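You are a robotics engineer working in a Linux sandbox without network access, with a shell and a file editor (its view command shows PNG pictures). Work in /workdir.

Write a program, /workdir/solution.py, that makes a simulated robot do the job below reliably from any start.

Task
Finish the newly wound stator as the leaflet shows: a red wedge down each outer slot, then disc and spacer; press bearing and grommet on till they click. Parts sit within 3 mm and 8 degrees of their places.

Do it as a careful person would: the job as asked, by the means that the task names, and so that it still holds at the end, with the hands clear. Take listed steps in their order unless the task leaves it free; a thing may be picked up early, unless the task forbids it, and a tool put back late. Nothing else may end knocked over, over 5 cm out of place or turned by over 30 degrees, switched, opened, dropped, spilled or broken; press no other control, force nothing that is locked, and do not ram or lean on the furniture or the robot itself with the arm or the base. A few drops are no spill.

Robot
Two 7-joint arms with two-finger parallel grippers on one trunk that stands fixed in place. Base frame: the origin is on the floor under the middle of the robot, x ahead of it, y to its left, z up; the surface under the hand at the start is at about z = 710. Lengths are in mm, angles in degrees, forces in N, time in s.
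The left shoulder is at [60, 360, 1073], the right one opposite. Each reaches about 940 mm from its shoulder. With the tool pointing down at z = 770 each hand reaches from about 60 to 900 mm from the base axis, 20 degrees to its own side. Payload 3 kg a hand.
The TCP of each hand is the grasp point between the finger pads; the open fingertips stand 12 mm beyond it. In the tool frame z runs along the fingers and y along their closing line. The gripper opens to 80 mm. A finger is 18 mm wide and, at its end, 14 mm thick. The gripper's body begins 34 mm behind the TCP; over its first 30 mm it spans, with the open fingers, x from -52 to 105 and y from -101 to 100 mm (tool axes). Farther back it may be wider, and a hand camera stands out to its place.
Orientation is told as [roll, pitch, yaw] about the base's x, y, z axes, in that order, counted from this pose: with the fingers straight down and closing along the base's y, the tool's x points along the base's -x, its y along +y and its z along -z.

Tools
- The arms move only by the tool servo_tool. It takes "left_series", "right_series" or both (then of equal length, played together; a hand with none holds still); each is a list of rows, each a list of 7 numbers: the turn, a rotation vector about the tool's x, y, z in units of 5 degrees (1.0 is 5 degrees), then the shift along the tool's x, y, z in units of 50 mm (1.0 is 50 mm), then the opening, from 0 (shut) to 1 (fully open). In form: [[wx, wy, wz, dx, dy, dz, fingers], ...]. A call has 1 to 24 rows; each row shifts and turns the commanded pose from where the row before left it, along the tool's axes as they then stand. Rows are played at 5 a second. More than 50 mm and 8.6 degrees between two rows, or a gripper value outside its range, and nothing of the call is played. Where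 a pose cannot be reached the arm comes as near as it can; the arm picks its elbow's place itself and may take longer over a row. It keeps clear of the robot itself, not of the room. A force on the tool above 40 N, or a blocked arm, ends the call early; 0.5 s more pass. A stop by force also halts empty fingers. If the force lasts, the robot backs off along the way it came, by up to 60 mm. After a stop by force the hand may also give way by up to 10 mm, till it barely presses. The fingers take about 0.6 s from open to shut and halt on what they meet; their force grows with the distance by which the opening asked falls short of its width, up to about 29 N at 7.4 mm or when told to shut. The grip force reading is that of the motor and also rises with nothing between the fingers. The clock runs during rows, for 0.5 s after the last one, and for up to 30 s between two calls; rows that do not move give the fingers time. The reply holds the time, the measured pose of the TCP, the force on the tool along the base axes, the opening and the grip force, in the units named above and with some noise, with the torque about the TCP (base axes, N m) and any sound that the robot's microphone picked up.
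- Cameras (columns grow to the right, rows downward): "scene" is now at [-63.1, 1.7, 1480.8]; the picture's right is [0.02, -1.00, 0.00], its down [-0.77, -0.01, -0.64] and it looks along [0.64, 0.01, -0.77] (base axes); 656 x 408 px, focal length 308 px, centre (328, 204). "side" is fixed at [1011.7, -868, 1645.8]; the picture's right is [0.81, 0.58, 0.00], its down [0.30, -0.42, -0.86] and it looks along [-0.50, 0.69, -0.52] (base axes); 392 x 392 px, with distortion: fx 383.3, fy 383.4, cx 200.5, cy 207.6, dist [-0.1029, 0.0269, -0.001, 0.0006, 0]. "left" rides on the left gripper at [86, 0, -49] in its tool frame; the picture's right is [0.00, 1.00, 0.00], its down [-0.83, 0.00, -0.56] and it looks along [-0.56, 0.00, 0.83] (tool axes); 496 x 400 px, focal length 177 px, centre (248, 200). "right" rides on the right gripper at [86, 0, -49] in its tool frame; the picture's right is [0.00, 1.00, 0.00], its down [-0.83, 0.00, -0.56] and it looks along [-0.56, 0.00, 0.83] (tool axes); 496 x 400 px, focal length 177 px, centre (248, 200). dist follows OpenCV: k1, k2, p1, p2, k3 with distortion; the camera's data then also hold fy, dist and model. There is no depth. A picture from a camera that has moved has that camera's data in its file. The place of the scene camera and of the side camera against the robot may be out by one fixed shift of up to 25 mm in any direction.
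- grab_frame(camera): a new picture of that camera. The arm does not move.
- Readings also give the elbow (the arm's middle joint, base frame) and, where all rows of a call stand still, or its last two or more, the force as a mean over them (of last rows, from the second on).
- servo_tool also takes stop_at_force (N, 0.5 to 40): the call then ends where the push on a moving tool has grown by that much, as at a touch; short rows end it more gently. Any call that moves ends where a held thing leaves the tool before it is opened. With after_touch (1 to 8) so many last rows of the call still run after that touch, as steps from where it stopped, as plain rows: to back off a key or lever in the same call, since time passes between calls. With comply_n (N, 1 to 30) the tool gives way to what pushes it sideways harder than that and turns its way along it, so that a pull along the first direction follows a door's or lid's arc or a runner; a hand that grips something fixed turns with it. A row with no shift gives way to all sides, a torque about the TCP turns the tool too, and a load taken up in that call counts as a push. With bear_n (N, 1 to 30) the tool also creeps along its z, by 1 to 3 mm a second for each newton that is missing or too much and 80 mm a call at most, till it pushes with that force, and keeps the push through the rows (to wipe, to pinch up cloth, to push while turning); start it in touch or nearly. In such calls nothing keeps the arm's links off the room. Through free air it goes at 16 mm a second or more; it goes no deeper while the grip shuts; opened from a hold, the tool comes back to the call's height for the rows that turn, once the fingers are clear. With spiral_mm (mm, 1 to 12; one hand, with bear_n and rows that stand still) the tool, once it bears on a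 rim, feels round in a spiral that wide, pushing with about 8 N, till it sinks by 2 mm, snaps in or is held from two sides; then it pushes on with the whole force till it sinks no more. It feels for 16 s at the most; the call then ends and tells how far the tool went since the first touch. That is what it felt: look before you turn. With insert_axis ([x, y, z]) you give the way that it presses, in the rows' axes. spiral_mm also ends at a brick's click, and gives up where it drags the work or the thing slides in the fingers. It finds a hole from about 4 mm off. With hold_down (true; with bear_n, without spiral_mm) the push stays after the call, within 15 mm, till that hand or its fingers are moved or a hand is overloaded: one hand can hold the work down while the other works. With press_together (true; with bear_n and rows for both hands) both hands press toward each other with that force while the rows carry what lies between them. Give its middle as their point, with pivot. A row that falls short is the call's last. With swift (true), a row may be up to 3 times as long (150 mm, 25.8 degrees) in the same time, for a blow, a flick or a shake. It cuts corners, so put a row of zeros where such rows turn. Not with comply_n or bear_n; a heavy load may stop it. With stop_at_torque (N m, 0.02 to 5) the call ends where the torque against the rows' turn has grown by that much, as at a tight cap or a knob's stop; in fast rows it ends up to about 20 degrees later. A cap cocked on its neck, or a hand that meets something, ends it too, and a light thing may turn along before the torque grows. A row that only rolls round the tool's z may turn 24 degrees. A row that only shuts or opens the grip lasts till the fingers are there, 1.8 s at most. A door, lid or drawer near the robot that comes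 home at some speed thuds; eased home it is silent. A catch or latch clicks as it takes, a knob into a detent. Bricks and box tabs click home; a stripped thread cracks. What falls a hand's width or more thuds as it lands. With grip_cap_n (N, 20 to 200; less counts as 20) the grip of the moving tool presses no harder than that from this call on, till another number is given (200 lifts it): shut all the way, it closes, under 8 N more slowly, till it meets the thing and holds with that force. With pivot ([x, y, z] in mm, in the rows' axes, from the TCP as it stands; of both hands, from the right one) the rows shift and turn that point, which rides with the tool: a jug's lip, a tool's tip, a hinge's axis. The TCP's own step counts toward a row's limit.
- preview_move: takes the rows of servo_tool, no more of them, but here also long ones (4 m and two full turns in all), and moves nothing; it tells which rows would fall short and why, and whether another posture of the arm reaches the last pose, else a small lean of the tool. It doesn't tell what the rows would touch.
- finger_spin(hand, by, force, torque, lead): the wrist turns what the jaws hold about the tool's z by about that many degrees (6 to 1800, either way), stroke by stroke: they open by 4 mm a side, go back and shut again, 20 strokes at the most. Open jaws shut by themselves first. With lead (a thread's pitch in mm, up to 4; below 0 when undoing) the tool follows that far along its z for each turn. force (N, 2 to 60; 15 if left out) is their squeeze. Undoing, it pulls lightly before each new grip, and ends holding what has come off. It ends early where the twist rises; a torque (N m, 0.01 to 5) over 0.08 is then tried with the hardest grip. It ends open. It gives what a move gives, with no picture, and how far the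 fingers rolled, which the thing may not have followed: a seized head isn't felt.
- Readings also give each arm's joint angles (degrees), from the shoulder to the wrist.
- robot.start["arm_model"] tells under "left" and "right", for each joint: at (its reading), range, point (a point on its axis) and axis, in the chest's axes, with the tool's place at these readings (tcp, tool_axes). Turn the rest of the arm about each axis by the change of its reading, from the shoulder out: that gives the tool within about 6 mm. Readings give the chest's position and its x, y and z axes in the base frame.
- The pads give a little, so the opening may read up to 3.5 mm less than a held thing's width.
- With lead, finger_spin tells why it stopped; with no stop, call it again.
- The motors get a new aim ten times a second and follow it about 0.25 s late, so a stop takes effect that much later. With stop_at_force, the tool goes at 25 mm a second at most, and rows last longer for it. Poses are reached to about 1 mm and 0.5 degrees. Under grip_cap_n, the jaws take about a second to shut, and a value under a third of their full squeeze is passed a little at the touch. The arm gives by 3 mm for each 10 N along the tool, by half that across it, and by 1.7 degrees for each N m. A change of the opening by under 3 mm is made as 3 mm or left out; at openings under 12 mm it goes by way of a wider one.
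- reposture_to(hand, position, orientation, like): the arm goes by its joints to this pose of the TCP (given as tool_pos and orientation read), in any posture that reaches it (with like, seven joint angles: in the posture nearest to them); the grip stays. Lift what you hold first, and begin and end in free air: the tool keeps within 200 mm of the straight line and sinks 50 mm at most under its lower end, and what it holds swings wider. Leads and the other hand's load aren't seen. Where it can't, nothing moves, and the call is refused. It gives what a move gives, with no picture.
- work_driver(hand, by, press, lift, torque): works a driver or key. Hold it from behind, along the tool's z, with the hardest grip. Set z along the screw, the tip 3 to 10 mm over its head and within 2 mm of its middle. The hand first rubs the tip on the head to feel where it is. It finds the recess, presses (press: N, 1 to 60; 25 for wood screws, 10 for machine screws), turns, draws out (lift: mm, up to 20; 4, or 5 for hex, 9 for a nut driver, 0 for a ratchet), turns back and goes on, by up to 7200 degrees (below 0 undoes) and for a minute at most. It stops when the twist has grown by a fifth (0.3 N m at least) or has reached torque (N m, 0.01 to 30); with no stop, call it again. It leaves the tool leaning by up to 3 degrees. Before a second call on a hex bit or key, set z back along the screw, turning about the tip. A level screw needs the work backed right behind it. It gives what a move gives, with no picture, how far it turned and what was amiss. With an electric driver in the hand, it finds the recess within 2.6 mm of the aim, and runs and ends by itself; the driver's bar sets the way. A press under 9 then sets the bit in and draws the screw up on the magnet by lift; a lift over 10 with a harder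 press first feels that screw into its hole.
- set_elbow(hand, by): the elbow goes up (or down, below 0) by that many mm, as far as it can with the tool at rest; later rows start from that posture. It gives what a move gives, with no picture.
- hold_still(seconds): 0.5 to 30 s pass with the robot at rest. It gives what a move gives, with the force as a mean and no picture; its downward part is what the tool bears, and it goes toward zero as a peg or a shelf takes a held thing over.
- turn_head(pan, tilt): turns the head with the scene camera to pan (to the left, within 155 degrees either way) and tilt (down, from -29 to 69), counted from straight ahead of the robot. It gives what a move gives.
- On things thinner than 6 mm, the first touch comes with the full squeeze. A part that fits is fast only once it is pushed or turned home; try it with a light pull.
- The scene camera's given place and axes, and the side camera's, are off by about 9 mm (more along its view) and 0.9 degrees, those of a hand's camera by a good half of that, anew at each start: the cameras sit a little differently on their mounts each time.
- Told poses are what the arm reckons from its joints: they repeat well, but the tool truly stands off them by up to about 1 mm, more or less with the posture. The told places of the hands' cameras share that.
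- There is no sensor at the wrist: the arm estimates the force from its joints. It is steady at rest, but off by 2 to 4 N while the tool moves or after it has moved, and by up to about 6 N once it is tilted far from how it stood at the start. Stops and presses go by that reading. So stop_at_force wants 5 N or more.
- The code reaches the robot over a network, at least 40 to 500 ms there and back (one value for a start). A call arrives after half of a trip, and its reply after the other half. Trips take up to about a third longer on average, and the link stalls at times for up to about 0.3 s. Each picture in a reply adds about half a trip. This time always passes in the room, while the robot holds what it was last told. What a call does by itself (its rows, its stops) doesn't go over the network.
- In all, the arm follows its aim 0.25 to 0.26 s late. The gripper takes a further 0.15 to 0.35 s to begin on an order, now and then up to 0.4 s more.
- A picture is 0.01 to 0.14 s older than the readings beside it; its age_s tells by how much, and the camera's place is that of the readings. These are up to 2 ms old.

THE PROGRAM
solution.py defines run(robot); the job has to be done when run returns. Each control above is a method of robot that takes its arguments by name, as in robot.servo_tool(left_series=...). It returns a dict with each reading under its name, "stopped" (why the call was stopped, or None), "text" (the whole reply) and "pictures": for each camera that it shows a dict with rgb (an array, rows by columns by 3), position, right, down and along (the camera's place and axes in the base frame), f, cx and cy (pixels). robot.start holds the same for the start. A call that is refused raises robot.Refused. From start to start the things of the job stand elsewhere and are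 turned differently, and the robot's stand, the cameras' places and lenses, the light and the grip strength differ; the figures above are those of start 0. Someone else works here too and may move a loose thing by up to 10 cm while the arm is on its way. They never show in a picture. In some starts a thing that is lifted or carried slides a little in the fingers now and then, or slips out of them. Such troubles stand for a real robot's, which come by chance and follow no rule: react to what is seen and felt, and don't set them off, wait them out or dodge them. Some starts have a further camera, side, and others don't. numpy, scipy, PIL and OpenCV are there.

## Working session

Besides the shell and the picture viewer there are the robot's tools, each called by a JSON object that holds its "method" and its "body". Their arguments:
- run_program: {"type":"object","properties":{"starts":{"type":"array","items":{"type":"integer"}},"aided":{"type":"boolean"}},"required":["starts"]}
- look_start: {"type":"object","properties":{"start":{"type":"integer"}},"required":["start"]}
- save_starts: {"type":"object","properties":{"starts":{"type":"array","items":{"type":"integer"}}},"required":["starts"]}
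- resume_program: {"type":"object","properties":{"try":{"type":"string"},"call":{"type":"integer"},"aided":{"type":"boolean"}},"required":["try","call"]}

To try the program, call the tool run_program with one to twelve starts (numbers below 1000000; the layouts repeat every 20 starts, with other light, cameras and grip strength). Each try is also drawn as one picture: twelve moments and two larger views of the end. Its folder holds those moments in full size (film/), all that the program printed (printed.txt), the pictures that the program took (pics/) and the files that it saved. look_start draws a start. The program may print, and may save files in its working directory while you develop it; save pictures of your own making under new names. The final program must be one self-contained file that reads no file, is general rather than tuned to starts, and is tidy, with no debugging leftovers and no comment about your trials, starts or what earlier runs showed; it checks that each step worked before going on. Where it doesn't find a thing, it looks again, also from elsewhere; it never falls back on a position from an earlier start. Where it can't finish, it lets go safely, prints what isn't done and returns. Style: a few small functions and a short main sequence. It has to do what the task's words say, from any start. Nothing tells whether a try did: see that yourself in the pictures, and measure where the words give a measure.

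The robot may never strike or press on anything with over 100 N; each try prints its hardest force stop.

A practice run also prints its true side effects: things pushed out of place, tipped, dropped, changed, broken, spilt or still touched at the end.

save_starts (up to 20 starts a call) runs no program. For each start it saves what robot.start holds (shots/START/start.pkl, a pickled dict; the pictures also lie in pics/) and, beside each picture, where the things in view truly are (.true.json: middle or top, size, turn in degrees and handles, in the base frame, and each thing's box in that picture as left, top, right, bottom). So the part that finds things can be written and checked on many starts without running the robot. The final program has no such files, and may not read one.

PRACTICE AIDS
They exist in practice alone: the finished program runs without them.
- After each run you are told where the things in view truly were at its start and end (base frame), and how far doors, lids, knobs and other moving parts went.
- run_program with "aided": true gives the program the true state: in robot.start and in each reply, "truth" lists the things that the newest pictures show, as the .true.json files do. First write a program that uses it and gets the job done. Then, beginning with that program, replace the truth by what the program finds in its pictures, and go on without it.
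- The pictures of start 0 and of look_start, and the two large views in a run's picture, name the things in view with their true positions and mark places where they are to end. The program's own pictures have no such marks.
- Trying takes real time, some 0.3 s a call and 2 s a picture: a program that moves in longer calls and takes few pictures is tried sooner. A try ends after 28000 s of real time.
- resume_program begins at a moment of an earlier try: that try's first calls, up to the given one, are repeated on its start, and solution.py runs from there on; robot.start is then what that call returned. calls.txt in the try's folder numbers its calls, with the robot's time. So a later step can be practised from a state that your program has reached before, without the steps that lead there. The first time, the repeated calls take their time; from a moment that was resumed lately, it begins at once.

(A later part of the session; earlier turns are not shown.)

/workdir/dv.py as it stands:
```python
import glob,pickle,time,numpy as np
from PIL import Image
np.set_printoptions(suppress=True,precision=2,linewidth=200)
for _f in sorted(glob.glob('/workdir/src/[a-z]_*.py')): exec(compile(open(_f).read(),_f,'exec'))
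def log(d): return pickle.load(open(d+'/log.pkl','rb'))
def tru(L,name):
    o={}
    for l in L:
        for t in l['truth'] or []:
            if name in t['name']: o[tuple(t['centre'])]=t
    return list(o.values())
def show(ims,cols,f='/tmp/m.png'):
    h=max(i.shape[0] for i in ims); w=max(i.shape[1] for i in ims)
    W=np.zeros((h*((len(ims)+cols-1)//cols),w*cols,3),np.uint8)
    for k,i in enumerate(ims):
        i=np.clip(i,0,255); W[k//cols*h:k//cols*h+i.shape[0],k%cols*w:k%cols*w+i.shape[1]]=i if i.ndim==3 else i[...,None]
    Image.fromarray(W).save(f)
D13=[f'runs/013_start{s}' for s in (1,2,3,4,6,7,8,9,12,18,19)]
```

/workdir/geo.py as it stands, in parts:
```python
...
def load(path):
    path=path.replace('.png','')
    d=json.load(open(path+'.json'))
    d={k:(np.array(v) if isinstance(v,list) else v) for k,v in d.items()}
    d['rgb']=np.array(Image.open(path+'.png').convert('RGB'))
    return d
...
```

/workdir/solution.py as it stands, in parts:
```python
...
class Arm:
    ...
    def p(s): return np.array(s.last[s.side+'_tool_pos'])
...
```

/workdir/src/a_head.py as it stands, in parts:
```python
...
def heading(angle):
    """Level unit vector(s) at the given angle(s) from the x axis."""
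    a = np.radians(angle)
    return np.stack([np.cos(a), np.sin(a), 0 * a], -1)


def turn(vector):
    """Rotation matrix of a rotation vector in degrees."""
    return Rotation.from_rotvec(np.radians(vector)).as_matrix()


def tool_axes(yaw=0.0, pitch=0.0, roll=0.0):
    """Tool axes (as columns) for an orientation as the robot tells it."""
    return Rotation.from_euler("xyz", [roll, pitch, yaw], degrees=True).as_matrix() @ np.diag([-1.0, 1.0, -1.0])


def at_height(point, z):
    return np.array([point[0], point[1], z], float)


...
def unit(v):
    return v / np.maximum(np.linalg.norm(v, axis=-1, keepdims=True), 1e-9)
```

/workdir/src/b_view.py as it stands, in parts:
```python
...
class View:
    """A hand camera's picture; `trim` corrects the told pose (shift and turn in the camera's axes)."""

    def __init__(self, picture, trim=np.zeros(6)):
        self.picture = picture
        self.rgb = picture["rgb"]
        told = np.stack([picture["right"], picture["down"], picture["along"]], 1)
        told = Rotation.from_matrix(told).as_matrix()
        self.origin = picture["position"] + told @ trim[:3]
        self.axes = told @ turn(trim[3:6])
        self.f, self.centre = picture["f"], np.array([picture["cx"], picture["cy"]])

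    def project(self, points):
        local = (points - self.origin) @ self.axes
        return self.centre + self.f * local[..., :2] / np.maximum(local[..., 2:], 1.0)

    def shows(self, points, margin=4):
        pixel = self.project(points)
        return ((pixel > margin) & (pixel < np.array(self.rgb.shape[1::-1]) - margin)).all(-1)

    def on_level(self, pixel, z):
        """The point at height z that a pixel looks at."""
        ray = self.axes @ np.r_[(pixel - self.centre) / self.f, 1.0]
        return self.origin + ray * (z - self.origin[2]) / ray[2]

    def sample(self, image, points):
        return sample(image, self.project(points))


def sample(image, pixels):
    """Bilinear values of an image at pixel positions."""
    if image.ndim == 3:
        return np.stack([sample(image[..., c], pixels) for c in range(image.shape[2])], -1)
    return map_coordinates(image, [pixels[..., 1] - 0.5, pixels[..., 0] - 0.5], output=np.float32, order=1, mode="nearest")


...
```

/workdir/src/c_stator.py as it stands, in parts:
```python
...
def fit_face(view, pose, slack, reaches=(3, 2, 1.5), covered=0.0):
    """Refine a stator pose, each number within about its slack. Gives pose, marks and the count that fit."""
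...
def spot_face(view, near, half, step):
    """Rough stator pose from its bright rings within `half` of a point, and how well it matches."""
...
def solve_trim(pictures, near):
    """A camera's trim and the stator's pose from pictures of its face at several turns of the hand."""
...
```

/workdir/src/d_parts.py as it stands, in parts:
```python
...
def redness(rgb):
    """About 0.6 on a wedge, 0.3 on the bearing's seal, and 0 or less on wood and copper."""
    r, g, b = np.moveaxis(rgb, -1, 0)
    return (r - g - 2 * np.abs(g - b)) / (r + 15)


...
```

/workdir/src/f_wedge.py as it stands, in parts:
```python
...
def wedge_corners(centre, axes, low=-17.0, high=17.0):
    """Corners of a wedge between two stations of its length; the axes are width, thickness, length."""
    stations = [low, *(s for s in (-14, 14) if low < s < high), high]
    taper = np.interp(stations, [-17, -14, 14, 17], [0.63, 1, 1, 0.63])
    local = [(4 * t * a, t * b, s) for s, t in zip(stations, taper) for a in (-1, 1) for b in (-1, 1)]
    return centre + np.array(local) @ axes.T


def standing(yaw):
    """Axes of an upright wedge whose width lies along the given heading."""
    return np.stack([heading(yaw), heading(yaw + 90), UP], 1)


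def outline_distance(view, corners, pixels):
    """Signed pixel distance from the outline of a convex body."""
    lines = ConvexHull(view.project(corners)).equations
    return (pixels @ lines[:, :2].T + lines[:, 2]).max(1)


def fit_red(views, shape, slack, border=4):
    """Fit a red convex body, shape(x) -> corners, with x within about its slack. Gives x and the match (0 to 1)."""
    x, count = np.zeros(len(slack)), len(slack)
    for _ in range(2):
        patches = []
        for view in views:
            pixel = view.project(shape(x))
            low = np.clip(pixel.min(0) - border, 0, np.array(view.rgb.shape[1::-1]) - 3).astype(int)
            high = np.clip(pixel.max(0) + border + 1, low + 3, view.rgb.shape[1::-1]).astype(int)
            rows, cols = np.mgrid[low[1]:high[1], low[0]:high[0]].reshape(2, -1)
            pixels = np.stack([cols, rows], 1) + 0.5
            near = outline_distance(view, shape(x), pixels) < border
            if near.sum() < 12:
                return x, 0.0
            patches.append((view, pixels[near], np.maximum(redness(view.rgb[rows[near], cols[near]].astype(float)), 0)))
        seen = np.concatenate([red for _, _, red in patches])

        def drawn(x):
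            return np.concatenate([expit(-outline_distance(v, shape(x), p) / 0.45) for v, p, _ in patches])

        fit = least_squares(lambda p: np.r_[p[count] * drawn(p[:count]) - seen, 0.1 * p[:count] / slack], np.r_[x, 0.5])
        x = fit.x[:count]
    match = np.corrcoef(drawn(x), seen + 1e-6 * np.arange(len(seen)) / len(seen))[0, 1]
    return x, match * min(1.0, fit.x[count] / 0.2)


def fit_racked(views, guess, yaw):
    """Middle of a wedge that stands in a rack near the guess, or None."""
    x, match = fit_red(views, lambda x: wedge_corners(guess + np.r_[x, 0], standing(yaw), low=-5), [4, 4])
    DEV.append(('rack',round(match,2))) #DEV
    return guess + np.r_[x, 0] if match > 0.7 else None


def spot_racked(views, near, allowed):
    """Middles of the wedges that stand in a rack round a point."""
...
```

```bash
cd /workdir && python - <<'EOF'
import re
s=open('src/f_wedge.py').read()
s=s.replace('''def fit_red(views, shape, slack, border=4):
    """Fit a red convex body, shape(x) -> corners, with x within about its slack. Gives x and the match (0 to 1)."""
''','''def fit_red(views, shape, slack, window=None, border=4):
    """Fit a red convex body, shape(x) -> corners, with x within about its slack. Gives x and the match (0 to 1).

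    Only pixels round window(x) count, if that is given."""
    window = window or shape
''').replace("pixel = view.project(shape(x))","pixel = view.project(window(x))").replace("near = outline_distance(view, shape(x), pixels)","near = outline_distance(view, window(x), pixels)")
s=s.replace('''    x, match = fit_red(views, lambda x: wedge_corners(guess + np.r_[x, 0], standing(yaw), low=-5), [4, 4])
    DEV.append(('rack',round(match,2))) #DEV
    return guess + np.r_[x, 0] if match > 0.7 else None
''','''    guess = at_height(guess, BOARD + 17)
    x, match = fit_red(views, lambda x: wedge_corners(guess + x, standing(yaw), low=-5), [4, 4, 0.05])
    DEV.append(('rack',round(match,2))) #DEV
    return guess + x if match > 0.7 else None
''')
s+='''

def fit_held(view, centre, axes):
    """Middle of the wedge in the fingers, which may have slid along its length, or None if it is gone."""
    stations, across = np.arange(-42.0, -1, 0.5), np.arange(-2.0, 2.1, 0.5)
    strip = centre + stations[:, None, None] * axes[:, 2] + across[:, None] * axes[:, 1]
    red = redness(view.sample(view.rgb, strip)).max(1)
    run = np.cumsum(red[::-1] - 0.18)[::-1]
    if run.max() < 1.0:
        return None
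    centre = centre + (stations[np.argmax(run)] + 17) * axes[:, 2]
    x, match = fit_red([view], lambda x: wedge_corners(centre + axes[:, 1:] @ x, axes), [2, 2],
                       window=lambda x: wedge_corners(centre + axes[:, 1:] @ x, axes, high=-9))
    DEV.append(('held',round(match,2))) #DEV
    return centre + axes[:, 1:] @ x if match > 0.6 else None


def seated_height(view, slot, axes):
    """How far a wedge in the slot stands above its seat, or None if none shows there."""
    stations = np.arange(10.0, 45, 0.5)
    strip = slot + stations[:, None, None] * UP + np.arange(-1.5, 1.6, 0.5)[:, None] * axes[:, 1]
    run = np.cumsum(redness(view.sample(view.rgb, strip)).max(1) - 0.2)
    if run.max() < 0.8:
        return None
    rise = max(0.0, stations[np.argmax(run)] - 19)
    x, match = fit_red([view], lambda x: wedge_corners(slot + axes @ [0, x[0], rise + x[1]], axes, low=1 - rise), [1, 2],
                       window=lambda x: wedge_corners(slot + axes @ [0, x[0], rise + x[1]], axes, low=10))
    DEV.append(('seat',round(match,2),x.round(1))) #DEV
    return rise + x[1] if match > 0.5 else None
'''
open('src/f_wedge.py','w').write(s)
s=open('src/b_view.py').read()
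s=s.replace('''    def __init__(self, picture, trim=np.zeros(6)):''','''    def __init__(self, picture, trim=np.zeros(6), fingertip=None):''')
s=s.replace('''np.array([picture["cx"], picture["cy"]])
''','''np.array([picture["cx"], picture["cy"]])
        self.finger_row = np.inf if fingertip is None else self.project(fingertip)[1]
''')
s=s.replace('''    def on_level(''','''    def shows_clear(self, points):
        """In the picture, and short of the rows that the fingers reach."""
        return self.shows(points) & (self.project(points)[..., 1] < self.finger_row - 6)

    def on_level(''')
open('src/b_view.py','w').write(s)
EOF
cat > src/m_hand.py <<'EOF'

# ---------------------------------------------------------------- moving

class Unfinished(Exception):
    """A step that could not be done."""


class Hand:
    """One arm with its gripper and camera."""

    def __init__(self, robot, side):
        self.robot, self.side, self.reading = robot, side, robot.start
        self.sign = 1 if side == "left" else -1
        self.opening = float(np.clip(self.width, 0, 80))
        self.trim = np.zeros(6)
        self.stator = None   # pose of the stator's face as this hand last measured it

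    @property
    def pos(self):
        return np.array(self.reading[self.side + "_tool_pos"])

    @property
    def axes(self):
        return tool_axes(*self.reading[self.side + "_orientation"][::-1])

    @property
    def force(self):
        return np.array(self.reading[self.side + "_force"])

    @property
    def width(self):
        return self.reading[self.side + "_grip_width"]

    def play(self, steps, **options):
        """Play steps of (turn, shift) in the tool's axes. True if they ran to their end."""
        rows = [[*map(float, np.r_[np.asarray(w) / 5, np.asarray(d) / 50]), self.opening / 80] for w, d in steps]
        for first in range(0, len(rows), 24):
            self.reading = self.robot.servo_tool(**{self.side + "_series": rows[first:first + 24]}, **options)
            if self.reading["stopped"]:
                return False
        return True

    def steps(self, poses, stride):
        """Steps that lead in straight lines through poses of (position, axes)."""
        steps, pos, axes = [], self.pos, self.axes
        for to_pos, to_axes in poses:
            spin = np.degrees(Rotation.from_matrix(axes.T @ to_axes).as_rotvec())
            count = int(np.ceil(max(np.linalg.norm(to_pos - pos) / stride, np.linalg.norm(spin) / 8, 1)))
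            steps += [(spin / count, (axes @ turn(spin * i / count)).T @ (to_pos - pos) / count) for i in range(count)]
            pos, axes = to_pos, to_axes
        return steps

    def move(self, pos, axes=None, stride=40, **options):
        return self.play(self.steps([(pos, self.axes if axes is None else axes)], stride), **options)

    def travel(self, pos, axes, over=870.0):
        """Up to a safe height, across and down."""
        over = max(over, pos[2])
        poses = [(at_height(self.pos, over), self.axes)] if self.pos[2] < over - 3 else []
        poses += [(at_height(pos, over), axes)] + ([(pos, axes)] if pos[2] < over - 1 else [])
        if not self.play(self.steps(poses, 40)) or np.linalg.norm(self.pos - pos) > 8:
            raise Unfinished(f"the {self.side} hand could not get to {np.round(pos)}")

    def settle(self, point, target, axes, tolerance):
        """Bring a point (tool frame) onto a level target, within a tolerance along and across the tool's heading.

        The arm lands up to 0.5 mm off its aim; a short wiggle draws that error anew."""
        across = unit(axes[:, 1] * [1, 1, 0])
        frame = np.stack([np.cross(across, UP), across])
        for attempt in range(12):
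            error = target - self.pos - self.axes @ point
            if (np.abs(frame @ error) < np.array(tolerance) * (1 + attempt / 12)).all() and abs(error[2]) < 1:
                break
            goal = target - axes @ point
            self.play(self.steps([(goal + 2.5 * heading(137.0 * attempt), axes), (goal, axes)], 40))
        DEV.append(('settle',attempt)) #DEV

    def grip(self, opening):
        """Set the opening in mm and wait for the fingers."""
        self.opening = opening
        self.play([(np.zeros(3), np.zeros(3))] * 4)

    def look(self):
        picture = self.robot.grab_frame(camera=self.side)["pictures"][self.side]
        self.robot.log(self) #DEV
        return View(picture, self.trim, self.pos + self.axes @ [11, 0, 13])

    def park(self):
        self.travel(np.array([430.0, 370.0 * self.sign, 980.0]), tool_axes())

EOF
cat > src/n_setup.py <<'EOF'

# ---------------------------------------------------------------- getting to know the bench

def find_stator(hand):
    """Rough middle of the stator's face, looked for from several places."""
    for x, y in ((560, 0), (560, 130), (560, -130), (450, 0), (660, 0), (450, 200), (450, -200)):
        hand.travel(np.array([x, y, 1030.0]), tool_axes(), over=1000)
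        view = hand.look()
        pose, score = spot_face(view, hand.pos, 170, 1.5)
        if score > 0.42:
            return at_height(view.on_level(view.project(pose[:3]), FACE), FACE)
    raise Unfinished("the stator was not found")


def calibrate(hand, near):
    """Find how the hand's camera really sits, and with it the stator's pose."""
    for extra in (0, 20, 40):
        pictures = []
        for yaw, pitch, ahead, z in ((0, 0, 15, 885), (-70, 0, 15, 865), (-70, 30, 50, 875), (0, -30, 10, 890),
                                     (70, 30, 50, 875), (70, 0, 15, 865)):
            hand.travel(at_height(near + ahead * heading(yaw), z + extra), tool_axes(yaw, pitch), over=865)
            pictures.append(hand.look().picture)
        solved = solve_trim(pictures, near)
        if solved:
            hand.trim, hand.stator = solved
            print(hand.side,hand.trim,hand.stator) #DEV
            return
    raise Unfinished(f"the {hand.side} camera could not be calibrated")


def measure_stator(hand, view, covered=0.0):
    """Update the hand's idea of the stator's pose from a close picture; the stator can turn on its block."""
    for guess in (lambda: hand.stator, lambda: respot(view, hand.stator)):
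        pose, _, count = fit_face(view, guess(), [3, 3, 0.4, 0.05, 0.05, 3], covered=covered)
        DEV.append(('face',count)) #DEV
        if count > (35 if covered else 60):
            hand.stator = np.r_[pose[:3], 0, 0, pose[5]]
            return True
    return False


def respot(view, old):
    """A fresh rough pose, with the turn kept nearest to the old one."""
    pose = spot_face(view, old[:3], 30, 0.8)[0]
    return np.r_[view.on_level(view.project(pose[:3]), old[2]), 0, 0, old[5] + (pose[5] - old[5] + 30) % 60 - 30]


def on_bench(stator, points):
    """Which points are bench or board, rather than under the block or the leaflet."""
    x, y = np.moveaxis((points - stator[:3])[..., :2], -1, 0)
    return (np.maximum(np.abs(x), np.abs(y)) > 76) & ~((x > 86) & (y > -160) & (y < 265))

EOF
cat > src/o_wedges.py <<'EOF'

# ---------------------------------------------------------------- wedges

SLOT_RADIUS = 61.8
WEDGE_PITCH = -30.0   # leaning the hand lets it pass the shaft and keeps it off the leaflet


def survey_rack(hand):
    """The wedges in the rack on this hand's side, nearest to the stator first, and the heading of their width."""
    centre = hand.stator[:3]
    for ahead in (10, -60, 70):
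        views = []
        for side in (250, 170):
            hand.travel(at_height(centre + [ahead, hand.sign * side, 0], 880), tool_axes())
            views.append(hand.look())
        found = spot_racked(views, centre + [ahead - 40, hand.sign * 210, 0],
                            lambda p: on_bench(hand.stator, p) & (hand.sign * (p - centre)[..., 1] > 0))
        if found:
            found.sort(key=lambda p: hand.sign * p[1])
            dx, dy = hand.sign * (found[-1] - found[0])[:2]
            return found, np.degrees(np.arctan2(-dx, dy)) if len(found) > 1 else 0.0
    return [], 0.0


def take_wedge(hand, guess, yaw):
    """Draw a wedge from the rack. Gives its middle and axes in the tool's frame, or None."""
    axes = tool_axes(yaw, WEDGE_PITCH)
    reach = 13.5 * UP - 7 * heading(yaw)
    hand.opening = 16
    hand.travel(guess + reach + 65 * UP + 70 * hand.sign * heading(yaw + 90), axes, over=850)
    views = [hand.look()]
    hand.move(guess + reach + 45 * UP, axes)
    wedge = fit_racked(views + [hand.look()], guess, yaw)
    if wedge is None:
        return None
    hand.settle(-axes.T @ reach, wedge + 24 * UP, axes, (0.6, 0.4))
    if not hand.move(hand.pos - 24 * UP, axes, stride=5, stop_at_force=8):
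        hand.move(hand.pos + 40 * UP)
        return None
    hand.grip(0)
    held = hand.axes.T @ (wedge - hand.pos) * [1, 0, 1], axes.T @ standing(yaw)
    gripped = 0.5 < hand.width < 3.5
    hand.robot.note('take',wedge,'red wedge',hand,hand.width) #DEV
    if not gripped:
        hand.grip(16)
    hand.move(hand.pos + 18 * UP, axes, stride=6)
    return held if gripped else None


def slot_pose(hand, angle):
    """Middle of a wedge seated in the slot at this angle of the stator, and the heading of its width."""
    angle += hand.stator[5]
    return hand.stator[:3] + SLOT_RADIUS * heading(angle) - UP, angle - 90 * hand.sign


def set_wedge(hand, angle, centre, wedge_axes):
    """Guide the held wedge into a slot and let it slide home. False if it left the fingers on the way."""
    for outward, sideways in ((0, 0), (0.6, 0), (0, 0.9), (0, -0.9), (-0.6, 0), (0.6, 1.8), (0.6, -1.8), (1.2, 0)):
        slot, yaw = slot_pose(hand, angle)
        axes = standing(yaw) @ wedge_axes.T
        hand.travel(slot + 70 * UP - axes @ centre, axes, over=850)
        view = hand.look()
        seen = fit_held(view, hand.pos + hand.axes @ centre, hand.axes @ wedge_axes) if hand.width > 0.5 else None
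        if seen is None:
            return False
        print('  slid',wedge_axes.T@(hand.axes.T @ (seen - hand.pos)-centre),end=' ') #DEV
        hand.robot.note('',seen,'red wedge',hand,hand.width) #DEV
        centre = hand.axes.T @ (seen - hand.pos)
        if not measure_stator(hand, view):
            continue
        slot, yaw = slot_pose(hand, angle)
        axes = standing(yaw) @ wedge_axes.T
        tip = centre - 17 * wedge_axes[:, 2]
        mouth = slot + UP + outward * unit(slot + UP - hand.stator[:3]) + sideways * heading(yaw)
        hand.move(mouth + 8 * UP - axes @ tip, axes, stride=20)
        hand.settle(tip, mouth + 8 * UP, axes, (0.4, 0.3))
        hand.move(at_height(hand.pos, mouth[2] + 22.5), axes, stride=1.5, stop_at_force=5)
        depth = mouth[2] - (hand.pos + hand.axes @ tip)[2]
        print('  slot',angle,'depth %.1f'%depth,bool(hand.reading['stopped']),standing(yaw).T@(hand.pos + hand.axes @ tip-mouth),hand.stator[[0,1,2,5]]) #DEV
        if depth > 4:
            hand.grip(14)
            hand.move(hand.pos + 50 * UP, axes, stride=15)
            rise = seated_height(hand.look(), slot, standing(yaw))
            hand.robot.note('  rise %s'%(rise and round(rise,1)),slot,'red wedge',hand,DEV); DEV.clear() #DEV
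            return True
    raise Unfinished("a wedge does not go into its slot")

EOF
cat > src/z_main.py <<'EOF'

def run(robot):
    robot=Dev(robot) #DEV
    left, right = Hand(robot, "left"), Hand(robot, "right")
    try:
        left.park()
        near = find_stator(right)
        for hand in (right, left):
            calibrate(hand, near)
            rack, yaw = survey_rack(hand)
            for angle in (15, 45, 75, 105, 135, 165):
                held = take_wedge(hand, rack.pop(0), yaw)
                if held is None or not set_wedge(hand, hand.sign * angle, *held): print('LOST',DEV); DEV.clear()
            hand.park()
    finally:
        robot.save() #DEV
EOF
cat > dev_tail.py <<'EOF'


import pickle
np.set_printoptions(suppress=True,precision=1,linewidth=250)
class Dev:
    def __init__(s,r): s.r=r; s.L=[]; s.last=r.start; s.Refused=r.Refused; s.start=r.start; s.truth=r.start.get('truth'); s.n=0
    def __getattr__(s,k):
        f=getattr(s.r,k)
        def g(**kw):
            r=f(**kw); s.last=r; s.n+=1
            if k=='grab_frame': s.truth=r.get('truth')
            x=[l for l in r['text'].split('\n') if any(w in l for w in ('sound','click','thud','crack','heard','left the','short','microphone'))]
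            if x: print('#%d'%s.n,x)
            return r
        return g
    def log(s,h): s.L.append(dict(cam=h.side,pic=s.last['pictures'][h.side],last={k:v for k,v in h.reading.items() if k not in('pictures','truth')},truth=s.truth,trim=h.trim,stator=h.stator,n=s.n))
    def note(s,tag,p,name,h,*x):
        T=[t for t in s.truth or [] if name in t['name']]; o=''
        if T and p is not None: t=min(T,key=lambda t:np.linalg.norm(t['centre']-p)); o='true-seen %s tilt %s'%(t['centre']-p,t['tilt'])
        print(tag,'#%d/%d'%(s.n,len(s.L)-1),p,o,*[' '.join(' '.join(map(str,e)) for e in y) if y is DEV else y for y in x])
    def save(s): pickle.dump(s.L,open('log.pkl','wb')); print('\n'*40)
EOF
cat > build.sh <<'EOF'
#!/bin/bash
# build.sh dev [extra.py] | final
if [ "$1" = dev ]; then cat src/[a-z]_*.py dev_tail.py $2 > solution.py; else cat src/[a-z]_*.py | grep -v '#DEV' | cat -s > /tmp/s.py; python tidy.py /tmp/s.py solution.py; fi
python -m py_compile solution.py
EOF
chmod +x build.sh; ./build.sh dev
```

```text
(no output)
```

{"method": "run_program", "body": {"starts": [0], "aided": true}}

```text
start 0: the program ran to its end; ended at 343 s after 285 calls; force stops 0; side effects: none; picture: runs/014_start0/film.png
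truly, at the start (base frame, mm): long red wedge middle [513.0, 230.0, 735.0], turned -90.0 degrees; long red wedge middle [513.0, -170.0, 735.0], turned -90.0 degrees; long red wedge middle [513.0, 198.0, 735.0], turned -90.0 degrees; long red wedge middle [513.0, -202.0, 735.0], turned -90.0 degrees; long red wedge middle [513.0, 166.0, 735.0], turned -90.0 degrees; long red wedge middle [513.0, 134.0, 735.0], turned -90.0 degrees; long red wedge middle [513.0, 102.0, 735.0], turned -90.0 degrees; long red wedge middle [513.0, 70.0, 735.0], turned -90.0 degrees; green insulating disc middle [597.0, 195.0, 731.0], turned -90.0 degrees; brass spacer middle [620.0, 77.0, 723.0], turned 47.0 degrees; orange sealed bearing middle [614.0, -247.0, 723.0], turned -34.0 degrees; black grommet middle [553.0, -209.0, 725.0], turned 100.0 degrees; wedge and disc board middle [565.0, 150.0, 720.0], turned -90.0 degrees; wedge and bearing board middle [565.0, -250.0, 720.0], turned -90.0 degrees; newly wound stator middle [565.0, -50.0, 781.0], turned -90.0 degrees; stator leaflet middle [756.0, 2.0, 844.0], turned -90.0 degrees
truly, at the end (base frame, mm): long red wedge middle [505.0, -35.0, 767.0], turned -13.0 degrees; long red wedge middle [625.0, -65.0, 767.0], turned -13.0 degrees; long red wedge middle [520.0, -7.0, 767.0], turned -44.0 degrees; long red wedge middle [610.0, -93.0, 767.0], turned -44.0 degrees; long red wedge middle [547.0, 9.0, 767.0], turned -74.0 degrees; long red wedge middle [582.0, -109.0, 767.0], turned -74.0 degrees; long red wedge middle [580.0, 10.0, 767.0], turned -104.0 degrees; long red wedge middle [550.0, -110.0, 767.0], turned -105.0 degrees; long red wedge middle [624.0, -33.0, 767.0], turned -164.0 degrees; green insulating disc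 middle [597.0, 196.0, 731.0], turned -90.0 degrees; brass spacer middle [620.0, 78.0, 723.0], turned 47.0 degrees; orange sealed bearing middle [614.0, -247.0, 723.0], turned -34.0 degrees; black grommet middle [553.0, -209.0, 725.0], turned 100.0 degrees; wedge and bearing board middle [565.0, -250.0, 720.0], turned -90.0 degrees; wedge and disc board middle [565.0, 152.0, 720.0], turned -91.0 degrees; copper wire middle [680.0, 433.0, 718.0]
truly, parts that move: red side cutters handle turns from 0 (shut) to 38 (open) degrees: -0 at the start, -0 to -0 on the way, -0 at the end
 0.96 rack 0.96 rack 0.88 settle 1 held 0.96 face 139 settle 1 seat 0.84 [-0.4 -0.6]
take #190/44 [514.3 102.8 734.8] true-seen [-1.3 -0.8  0.2] tilt 0 1.6
  slid [-0.   0.2  1.4]  #193/45 [608.8  -5.4 839.2] true-seen [-0.8  0.4 -1.2] tilt 0 1.6
  slot 45 depth -0.5 True [ 0.1 -0.1  0.5] [564.7 -49.7 768.9   0.8]
  slid [0.  0.3 0.2]  #200/46 [608.2  -5.2 838. ] true-seen [-1.2  0.2 -2. ] tilt 0 1.6
  slot 45 depth -0.6 True [ 0.  -0.2  0.6] [564.9 -49.4 768.7   0.9]
  slid [ 0.   0.  -0.4]  #204/47 [607.2  -4.9 837.7] true-seen [-1.2 -0.1 -0.7] tilt 0 1.6
  slot 45 depth 6.7 False [ 0.4 -0.2 -6.7] [565.1 -49.4 768.7   0.9]
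  rise -0.6 #211/48 [608.1  -5.  767.7] true-seen [-0.1 -1.  -0.7] tilt 0 rack 0.92 settle 3 held 0.92 face 143 settle 3 held 0.95 face 143 settle 0 held 0.92 face 143 settle 2 seat 0.98 [-0.4 -0.6]
take #218/50 [513.9 137.3 734.9] true-seen [-0.9 -1.3  0.1] tilt 0 1.6
  slid [-0.   0.6  1.5]  #221/51 [579.9  10.9 839.3] true-seen [-0.9 -0.9 -1.3] tilt 0 1.6
  slot 75 depth 7.8 False [ 0.8  0.2 -7.8] [565.1 -49.3 768.8   1.1]
  rise 1.2 #230/52 [580.   10.6 767.8] true-seen [-0.  -0.6 -0.8] tilt 0 rack 0.91 settle 1 held 0.93 face 139 settle 4 seat 0.85 [0.3 0.7]
take #238/54 [514.3 168.9 734.9] true-seen [-1.3 -0.9  0.1] tilt 2 1.6
  slid [-0.   0.9  1.3]  #241/55 [547.7  11.1 839.4] true-seen [-0.7 -1.1 -1.4] tilt 0 1.6
  slot 105 depth 7.1 False [ 0.5  0.2 -7.1] [564.9 -49.4 768.6   1.3]
  rise -0.1 #246/56 [547.5   9.9 767.6] true-seen [-0.5 -0.9 -0.6] tilt 0 rack 0.9 settle 2 held 0.87 face 145 settle 0 seat 0.73 [-0.1 -0.1]
take #254/58 [513.9 200.3 735. ] true-seen [ 0.1 -0.3  0. ] tilt 2 1.6
  slid [0.  0.2 2.5]  #257/59 [519.7  -5.9 839.2] true-seen [ 0.3 -0.1 -1.2] tilt 0 1.6
  slot 135 depth 5.7 False [-0.5  0.5 -5.7] [565.8 -48.9 769.6   1.6]
  rise None #267/60 [520.9  -6.5 768.6] true-seen [-0.9 -0.5 -1.6] tilt 0 rack 0.9 settle 2 held 0.85 face 136 settle 5
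#274 ['left hand out of reach, approached as far as the arm can: row 4 (row 4: joint 6 at its end (1 is at the shoulder); short by 7.0 mm and 0.0 degrees)']
take #275/62 [515.4 232.9 735. ] true-seen [-1.4  0.1  0. ] tilt 0 1.2
  slid [0.  0.2 2.7]  #278/63 [504.3 -34.8 842.1] true-seen [-0.3 -1.2 -3.1] tilt 1 1.2
  slot 165 depth 15.8 False [  0.2  -0.4 -15.8] [565.2 -48.4 768.8   1.6]
  rise -1.7 #284/64 [505.1 -34.1 767.8] true-seen [-0.1 -0.9 -0.8] tilt 0 rack 0.88 settle 2 held 0.98 face 146 settle 1 seat 0.82 [ 0.1 -1.7]
```

```bash
cd /workdir && grep -v '^$' runs/014_start0/printed.txt | cut -c1-220
```

```text
right [ 3.1 -0.6  6.   0.4  0.   0.1] [565.4 -50.3 767.8   0.    0.    0. ]
take #26/10 [ 514.2 -169.8  735. ] true-seen [-1.2 -0.2  0. ] tilt 0 1.6
  slid [-0.  -1.1 -0.6]  #29/11 [625.5 -65.6 836.1] true-seen [-1.5 -1.4  0.9] tilt 0 1.6
  slot -15 depth 0.1 True [-0.   0.1 -0.1] [566.3 -51.  767.5  -0.2]
  slid [-0.   0.6  1. ]  #37/12 [624.6 -67.5 837.8] true-seen [-0.6 -1.5 -0.8] tilt 0 1.6
  slot -15 depth 7.3 False [ 0.   0.5 -7.3] [565.6 -50.3 767.5  -0.1]
  rise -0.1 #47/13 [625.3 -66.4 766.5] true-seen [-1.3 -0.6  0.5] tilt 0 rack 0.94 rack 0.97 rack 0.94 rack 0.93 rack 0.94 rack 0.95 rack 0.35 rack 0.28 rack 0.87 settle 1 held 0.92 face 148 settle 4 held 0.91 face 148 s
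take #55/15 [ 512.9 -202.1  734.8] true-seen [0.1 0.1 0.2] tilt 0 1.6
  slid [ 0.  -0.3 -6.6]  #58/16 [608.2 -94.1 831.5] true-seen [-0.2  1.1  6.5] tilt 1 1.6
  slot -45 depth 13.6 False [ -0.4   0.1 -13.6] [565.7 -50.6 767.4  -0.5]
  rise 1.8 #70/17 [609.  -94.7 766.4] true-seen [0.  0.7 0.6] tilt 0 rack 0.87 settle 2 held 0.7 face 139 settle 7 seat 0.75 [0.4 1.3]
take #77/19 [ 513.1 -233.5  735. ] true-seen [-0.1 -0.5 -0. ] tilt 0 1.6
  slid [ 0.  -0.4  0.7]  #80/20 [ 581.9 -110.2  836.8] true-seen [-0.9  0.2 -0.8] tilt 0 1.6
  slot -75 depth 6.9 False [-0.1  0.2 -6.9] [565.9 -50.6 767.5  -0.4]
  rise 0.2 #87/21 [ 581.5 -110.5  766.5] true-seen [-0.5  0.5  0.5] tilt 0 rack 0.89 settle 1 held 0.96 face 145 settle 2 seat 0.88 [0.5 0.2]
take #95/23 [ 513.3 -265.6  734.7] true-seen [-0.3 -0.4  0.3] tilt 0 1.6
  slid [-0.  -0.   0.8]  #98/24 [ 549.3 -111.3  837.6] true-seen [-0.3  0.3 -0.6] tilt 0 1.6
  slot -105 depth 1.7 True [-0.3  0.8 -1.7] [565.6 -50.9 767.6  -0.4]
  slid [0.  0.3 0. ]  #102/25 [ 549.3 -110.4  837.4] true-seen [-0.3  0.4 -0.4] tilt 0 1.6
  slot -105 depth 7.7 False [-0.1  0.4 -7.7] [565.7 -50.7 767.8  -0.4]
  rise 0.4 #108/26 [ 549.3 -110.3  766.8] true-seen [-0.3  0.3  0.2] tilt 0 rack 0.91 settle 2 held 0.96 face 136 settle 0 held 0.96 face 137 settle 1 seat 0.91 [0.2 0.4]
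#111 ['right hand out of reach, approached as far as the arm can: row 2 (row 2: joint 6 at its end (1 is at the shoulder); short by 22.0 mm and 0.0 degrees)']
#113 ['right hand out of reach, approached as far as the arm can: row 1 (row 1: joint 6 at its end (1 is at the shoulder); short by 30.0 mm and 0.0 degrees)']
#114 ['right hand out of reach, approached as far as the arm can: row 1 (row 1: joint 6 at its end (1 is at the shoulder); short by 27.0 mm and 0.0 degrees)']
#115 ['right hand out of reach, approached as far as the arm can: row 1 (row 1: joint 6 at its end (1 is at the shoulder); short by 22.0 mm and 1.0 degrees)']
#116 ['right hand out of reach, approached as far as the arm can: row 1 (row 1: joint 6 at its end (1 is at the shoulder); short by 20.0 mm and 1.0 degrees)']
#117 ['right hand out of reach, approached as far as the arm can: row 1 (row 1: joint 6 at its end (1 is at the shoulder); short by 16.0 mm and 1.0 degrees)']
#118 ['right hand out of reach, approached as far as the arm can: row 1 (row 1: joint 6 at its end (1 is at the shoulder); short by 13.0 mm and 1.0 degrees)']
#119 ['right hand out of reach, approached as far as the arm can: row 1 (row 1: joint 6 at its end (1 is at the shoulder); short by 14.0 mm and 1.0 degrees)']
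#120 ['right hand out of reach, approached as far as the arm can: row 1 (row 1: joint 6 at its end (1 is at the shoulder); short by 11.0 mm and 1.0 degrees)']
#121 ['right hand out of reach, approached as far as the arm can: row 1 (row 1: joint 6 at its end (1 is at the shoulder); short by 10.0 mm and 1.0 degrees)']
#122 ['right hand out of reach, approached as far as the arm can: row 1 (row 1: joint 6 at its end (1 is at the shoulder); short by 10.0 mm and 1.0 degrees)']
#123 ['right hand out of reach, approached as far as the arm can: row 1 (row 1: joint 6 at its end (1 is at the shoulder); short by 8.0 mm and 1.0 degrees)']
#124 ['right hand out of reach, approached as far as the arm can: row 1 (row 1: joint 6 at its end (1 is at the shoulder); short by 9.0 mm and 1.0 degrees)']
#125 ['right hand out of reach, approached as far as the arm can: row 2 (row 2: joint 6 at its end (1 is at the shoulder); short by 3.0 mm and 0.0 degrees)']
take #126/28 [ 512.6 -298.2  734.7] true-seen [0.4 0.2 0.3] tilt 0 0.0
LOST [('rack', np.float64(0.91)), ('settle', 11)]
#131 ['right hand out of reach, approached as far as the arm can: row 2 (row 2: joint 6 at its end (1 is at the shoulder); short by 32.0 mm and 0.0 degrees)']
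#133 ['right hand out of reach, approached as far as the arm can: row 1 (row 1: joint 6 at its end (1 is at the shoulder); short by 16.0 mm and 0.0 degrees)']
#134 ['right hand out of reach, approached as far as the arm can: row 1 (row 1: joint 6 at its end (1 is at the shoulder); short by 35.0 mm and 1.0 degrees)']
#135 ['right hand out of reach, approached as far as the arm can: row 1 (row 1: joint 6 at its end (1 is at the shoulder); short by 28.0 mm and 1.0 degrees)']
#136 ['right hand out of reach, approached as far as the arm can: row 1 (row 1: joint 6 at its end (1 is at the shoulder); short by 27.0 mm and 1.0 degrees)']
#137 ['right hand out of reach, approached as far as the arm can: row 1 (row 1: joint 6 at its end (1 is at the shoulder); short by 23.0 mm and 1.0 degrees)']
#138 ['right hand out of reach, approached as far as the arm can: row 1 (row 1: joint 6 at its end (1 is at the shoulder); short by 20.0 mm and 1.0 degrees)']
#139 ['right hand out of reach, approached as far as the arm can: row 1 (row 1: joint 6 at its end (1 is at the shoulder); short by 20.0 mm and 1.0 degrees)']
#140 ['right hand out of reach, approached as far as the arm can: row 1 (row 1: joint 6 at its end (1 is at the shoulder); short by 16.0 mm and 1.0 degrees)']
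#141 ['right hand out of reach, approached as far as the arm can: row 1 (row 1: joint 6 at its end (1 is at the shoulder); short by 15.0 mm and 2.0 degrees)']
#142 ['right hand out of reach, approached as far as the arm can: row 1 (row 1: joint 6 at its end (1 is at the shoulder); short by 15.0 mm and 2.0 degrees)']
#143 ['right hand out of reach, approached as far as the arm can: row 1 (row 1: joint 6 at its end (1 is at the shoulder); short by 11.0 mm and 2.0 degrees)']
#144 ['right hand out of reach, approached as far as the arm can: row 1 (row 1: joint 6 at its end (1 is at the shoulder); short by 13.0 mm and 2.0 degrees)']
#145 ['right hand out of reach, approached as far as the arm can: row 1 (row 1: joint 6 at its end (1 is at the shoulder); short by 3.0 mm and 0.0 degrees)']
take #146/30 [ 512.1 -330.5  734.9] true-seen [0.9 0.5 0.1] tilt 0 0.0
LOST [('rack', np.float64(0.93)), ('settle', 11)]
left [ 0.3 -1.6 -7.1  0.7  0.7 -0. ] [565.  -49.6 768.8   0.    0.    0.1]
take #172/40 [513.9  70.7 735.2] true-seen [-0.9 -0.7 -0.2] tilt 0 1.6
  slid [-0.  -0.1  1.5]  #175/41 [623.8 -34.4 840.4] true-seen [ 0.2  0.4 -1.4] tilt 0 1.6
  slot 15 depth 6.9 False [ 0.1  0.2 -6.9] [564.9 -49.9 768.5   0.1]
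  rise -0.6 #181/42 [624.6 -33.8 767.5] true-seen [ 0.4  0.8 -0.5] tilt 0 rack 0.96 rack 0.95 rack 0.96 rack 0.96 rack 0.96 rack 0.96 rack 0.88 settle 1 held 0.96 face 139 settle 1 seat 0.84 [-0.4 -0.6]
take #190/44 [514.3 102.8 734.8] true-seen [-1.3 -0.8  0.2] tilt 0 1.6
  slid [-0.   0.2  1.4]  #193/45 [608.8  -5.4 839.2] true-seen [-0.8  0.4 -1.2] tilt 0 1.6
  slot 45 depth -0.5 True [ 0.1 -0.1  0.5] [564.7 -49.7 768.9   0.8]
  slid [0.  0.3 0.2]  #200/46 [608.2  -5.2 838. ] true-seen [-1.2  0.2 -2. ] tilt 0 1.6
  slot 45 depth -0.6 True [ 0.  -0.2  0.6] [564.9 -49.4 768.7   0.9]
  slid [ 0.   0.  -0.4]  #204/47 [607.2  -4.9 837.7] true-seen [-1.2 -0.1 -0.7] tilt 0 1.6
  slot 45 depth 6.7 False [ 0.4 -0.2 -6.7] [565.1 -49.4 768.7   0.9]
  rise -0.6 #211/48 [608.1  -5.  767.7] true-seen [-0.1 -1.  -0.7] tilt 0 rack 0.92 settle 3 held 0.92 face 143 settle 3 held 0.95 face 143 settle 0 held 0.92 face 143 settle 2 seat 0.98 [-0.4 -0.6]
take #218/50 [513.9 137.3 734.9] true-seen [-0.9 -1.3  0.1] tilt 0 1.6
  slid [-0.   0.6  1.5]  #221/51 [579.9  10.9 839.3] true-seen [-0.9 -0.9 -1.3] tilt 0 1.6
  slot 75 depth 7.8 False [ 0.8  0.2 -7.8] [565.1 -49.3 768.8   1.1]
  rise 1.2 #230/52 [580.   10.6 767.8] true-seen [-0.  -0.6 -0.8] tilt 0 rack 0.91 settle 1 held 0.93 face 139 settle 4 seat 0.85 [0.3 0.7]
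take #238/54 [514.3 168.9 734.9] true-seen [-1.3 -0.9  0.1] tilt 2 1.6
  slid [-0.   0.9  1.3]  #241/55 [547.7  11.1 839.4] true-seen [-0.7 -1.1 -1.4] tilt 0 1.6
  slot 105 depth 7.1 False [ 0.5  0.2 -7.1] [564.9 -49.4 768.6   1.3]
  rise -0.1 #246/56 [547.5   9.9 767.6] true-seen [-0.5 -0.9 -0.6] tilt 0 rack 0.9 settle 2 held 0.87 face 145 settle 0 seat 0.73 [-0.1 -0.1]
take #254/58 [513.9 200.3 735. ] true-seen [ 0.1 -0.3  0. ] tilt 2 1.6
  slid [0.  0.2 2.5]  #257/59 [519.7  -5.9 839.2] true-seen [ 0.3 -0.1 -1.2] tilt 0 1.6
  slot 135 depth 5.7 False [-0.5  0.5 -5.7] [565.8 -48.9 769.6   1.6]
  rise None #267/60 [520.9  -6.5 768.6] true-seen [-0.9 -0.5 -1.6] tilt 0 rack 0.9 settle 2 held 0.85 face 136 settle 5
#274 ['left hand out of reach, approached as far as the arm can: row 4 (row 4: joint 6 at its end (1 is at the shoulder); short by 7.0 mm and 0.0 degrees)']
take #275/62 [515.4 232.9 735. ] true-seen [-1.4  0.1  0. ] tilt 0 1.2
  slid [0.  0.2 2.7]  #278/63 [504.3 -34.8 842.1] true-seen [-0.3 -1.2 -3.1] tilt 1 1.2
  slot 165 depth 15.8 False [  0.2  -0.4 -15.8] [565.2 -48.4 768.8   1.6]
  rise -1.7 #284/64 [505.1 -34.1 767.8] true-seen [-0.1 -0.9 -0.8] tilt 0 rack 0.88 settle 2 held 0.98 face 146 settle 1 seat 0.82 [ 0.1 -1.7]
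```

```bash
cd /workdir && cat > t8.py <<'EOF'
from dv import *
st=pickle.load(open('shots/0/start.pkl','rb'))
for s in ('left','right'):
    m=st['arm_model'][s]; print(s,{k:v for k,v in m.items() if k!='joints'}); 
    for j in m.get('joints',[]): print('  ',j)
L=log('runs/014_start0')
for i in (10,11,13,15,16,19,20,23,24,28,30,40,41,44,45,50,51,54,55,58,59,62,63):
    l=L[i]; s=l['cam']; print(i,l['last'][s+'_tool_pos'],l['last'][s+'_orientation'],l['last'][s+'_joint angles'],l['last'][s+'_elbow'])
EOF
python t8.py
```

```text
left {'at': [9.32, -7.23, 6.45, 135.15, 1.01, 52.02, 15.1], 'range': [[-164.0, 164.0], [-99.0, 99.0], [-164.0, 164.0], [6.0, 174.0], [-164.0, 164.0], [-33.0, 179.0], [-209.0, 119.0]], 'point': [[60.0, 360.0, 0.0], [60.0, 360.0, 0.0], [20.8, 366.4, 313.5], [99.5, 344.1, 323.8], [440.4, 250.7, 152.6], [440.4, 250.7, 152.6], [525.4, 227.8, 45.6]], 'axis': [[0.0, 0.0, -1.0], [0.1619, 0.9868, 0.0], [0.1241, -0.0204, -0.9921], [0.2709, 0.9625, 0.0141], [-0.7612, 0.2052, 0.6152], [0.2605, 0.9655, 0.0003], [-0.0002, -0.0002, 1.0]], 'slides': [False, False, False, False, False, False, False], 'tcp': [525.4, 227.8, -54.4], 'tool_axes': [[-1.0, 0.0, -0.0002], [0.0, 1.0, 0.0002], [0.0002, 0.0002, -1.0]]}
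right {'at': [4.8, -15.2, 4.72, 133.7, 1.41, 61.41, 8.69], 'range': [[-164.0, 164.0], [-99.0, 99.0], [-164.0, 164.0], [6.0, 174.0], [-164.0, 164.0], [-33.0, 179.0], [-209.0, 119.0]], 'point': [[60.0, -360.0, 0.0], [60.0, -360.0, 0.0], [-22.6, -366.9, 304.9], [55.9, -353.5, 326.5], [428.1, -294.7, 215.5], [428.1, -294.7, 215.5], [515.1, -281.4, 108.5]], 'axis': [[0.0, 0.0, 1.0], [-0.0836, 0.9965, 0.0], [-0.2613, -0.0219, 0.965], [-0.1624, 0.9865, -0.0216], [0.8684, 0.1325, -0.4779], [-0.1508, 0.9886, 0.0001], [0.0008, 0.0002, -1.0]], 'slides': [False, False, False, False, False, False, False], 'tcp': [515.2, -281.4, 8.5], 'tool_axes': [[-1.0, 0.0002, -0.0008], [0.0002, 1.0, 0.0002], [0.0008, 0.0002, -1.0]]}
10 [506.3, -170.3, 793.6] [0.0, -30.1, 0.2] [98.7, 52.7, -55.9, 136.2, 121.0, 17.2, -57.5] [85.1, -74.1, 1227.9]
11 [622.8, -71.4, 850.0] [-0.2, -29.9, 75.4] [78.6, 50.7, -60.9, 114.5, 94.1, 58.1, -110.5] [183.9, -109.9, 1242.1]
13 [623.0, -73.5, 839.9] [-0.2, -30.2, 75.0] [77.1, 50.6, -59.0, 114.4, 94.9, 56.9, -111.6] [190.0, -112.1, 1240.8]
15 [505.6, -201.5, 793.3] [-0.4, -29.6, 0.7] [93.4, 48.5, -54.6, 137.5, 125.3, 16.2, -68.2] [111.0, -87.9, 1246.1]
16 [603.3, -98.7, 851.2] [0.1, -30.4, 45.0] [84.3, 44.7, -58.4, 123.3, 101.9, 36.9, -91.5] [155.0, -115.0, 1266.9]
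19 [506.6, -234.4, 792.9] [0.1, -29.9, 0.2] [89.5, 46.6, -55.1, 139.2, 130.0, 17.9, -77.3] [129.9, -99.0, 1255.9]
20 [574.8, -111.6, 849.5] [-0.1, -29.7, 14.5] [84.5, 39.2, -48.8, 126.9, 97.3, 11.9, -59.6] [145.2, -125.2, 1283.0]
23 [506.8, -265.4, 792.7] [0.1, -29.7, 0.2] [84.0, 43.3, -54.3, 140.3, 132.8, 18.3, -86.1] [153.0, -116.9, 1270.1]
24 [543.0, -109.5, 850.5] [0.0, -29.7, -15.5] [41.6, 34.1, 2.5, 112.2, 120.6, -31.3, -69.7] [241.0, -194.8, 1289.0]
28 [507.6, -319.3, 800.7] [0.1, -29.9, 0.0] [19.0, 25.6, -12.6, 158.0, -2.0, -32.7, 10.9] [263.9, -308.9, 1323.0]
30 [508.2, -361.3, 802.9] [0.1, -29.9, 0.1] [0.2, 24.5, -0.8, 158.4, -1.4, -32.9, 0.8] [266.0, -359.9, 1326.0]
40 [506.2, 69.8, 792.9] [0.2, -29.8, 1.0] [79.4, 37.6, -40.5, 141.5, -3.4, -11.7, 53.9] [157.0, 130.9, 1285.0]
41 [622.2, -28.0, 852.0] [0.2, -30.3, -75.1] [-18.1, 54.0, 51.0, 109.4, -43.6, 18.1, -22.3] [352.1, 387.9, 1217.0]
44 [506.8, 101.2, 793.9] [0.0, -30.2, 0.6] [74.2, 35.4, -36.1, 144.9, 7.0, -16.1, 40.8] [172.0, 144.8, 1292.1]
45 [603.8, -0.8, 851.7] [0.0, -29.9, -44.6] [12.4, 33.6, 16.3, 121.3, -30.6, -2.3, 10.2] [290.0, 286.0, 1292.2]
50 [506.7, 134.7, 792.5] [-0.1, -29.9, 0.5] [66.0, 33.1, -30.5, 147.7, 11.5, -19.9, 31.8] [193.0, 164.9, 1299.1]
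51 [573.2, 11.9, 852.0] [-0.1, -30.0, -13.8] [64.4, 31.4, -27.1, 129.1, 9.4, -4.1, 20.6] [192.1, 171.0, 1303.9]
54 [504.7, 166.7, 792.6] [0.1, -29.7, 0.5] [60.4, 31.5, -28.5, 150.6, 10.2, -22.8, 29.0] [206.1, 182.0, 1304.9]
55 [541.2, 8.4, 852.2] [-0.1, -29.8, 16.1] [98.2, 44.7, -54.6, 127.1, 28.3, 14.4, 45.5] [89.9, 96.9, 1264.1]
58 [504.7, 198.0, 792.5] [-0.1, -29.9, 1.0] [54.4, 30.6, -27.0, 152.9, 7.0, -26.0, 27.7] [220.9, 200.0, 1307.9]
59 [514.8, -11.3, 850.4] [0.1, -30.2, 46.0] [108.6, 59.0, -65.3, 117.1, 33.7, 42.0, 74.5] [38.9, 62.0, 1206.0]
62 [504.3, 231.3, 792.3] [0.3, -29.8, 0.4] [48.0, 29.9, -26.0, 154.9, 2.8, -28.9, 25.7] [235.1, 220.0, 1309.9]
63 [502.8, -41.2, 864.0] [-0.3, -30.2, 76.6] [105.4, 68.1, -70.8, 100.4, 38.2, 70.7, 100.5] [55.1, 47.0, 1166.0]
```

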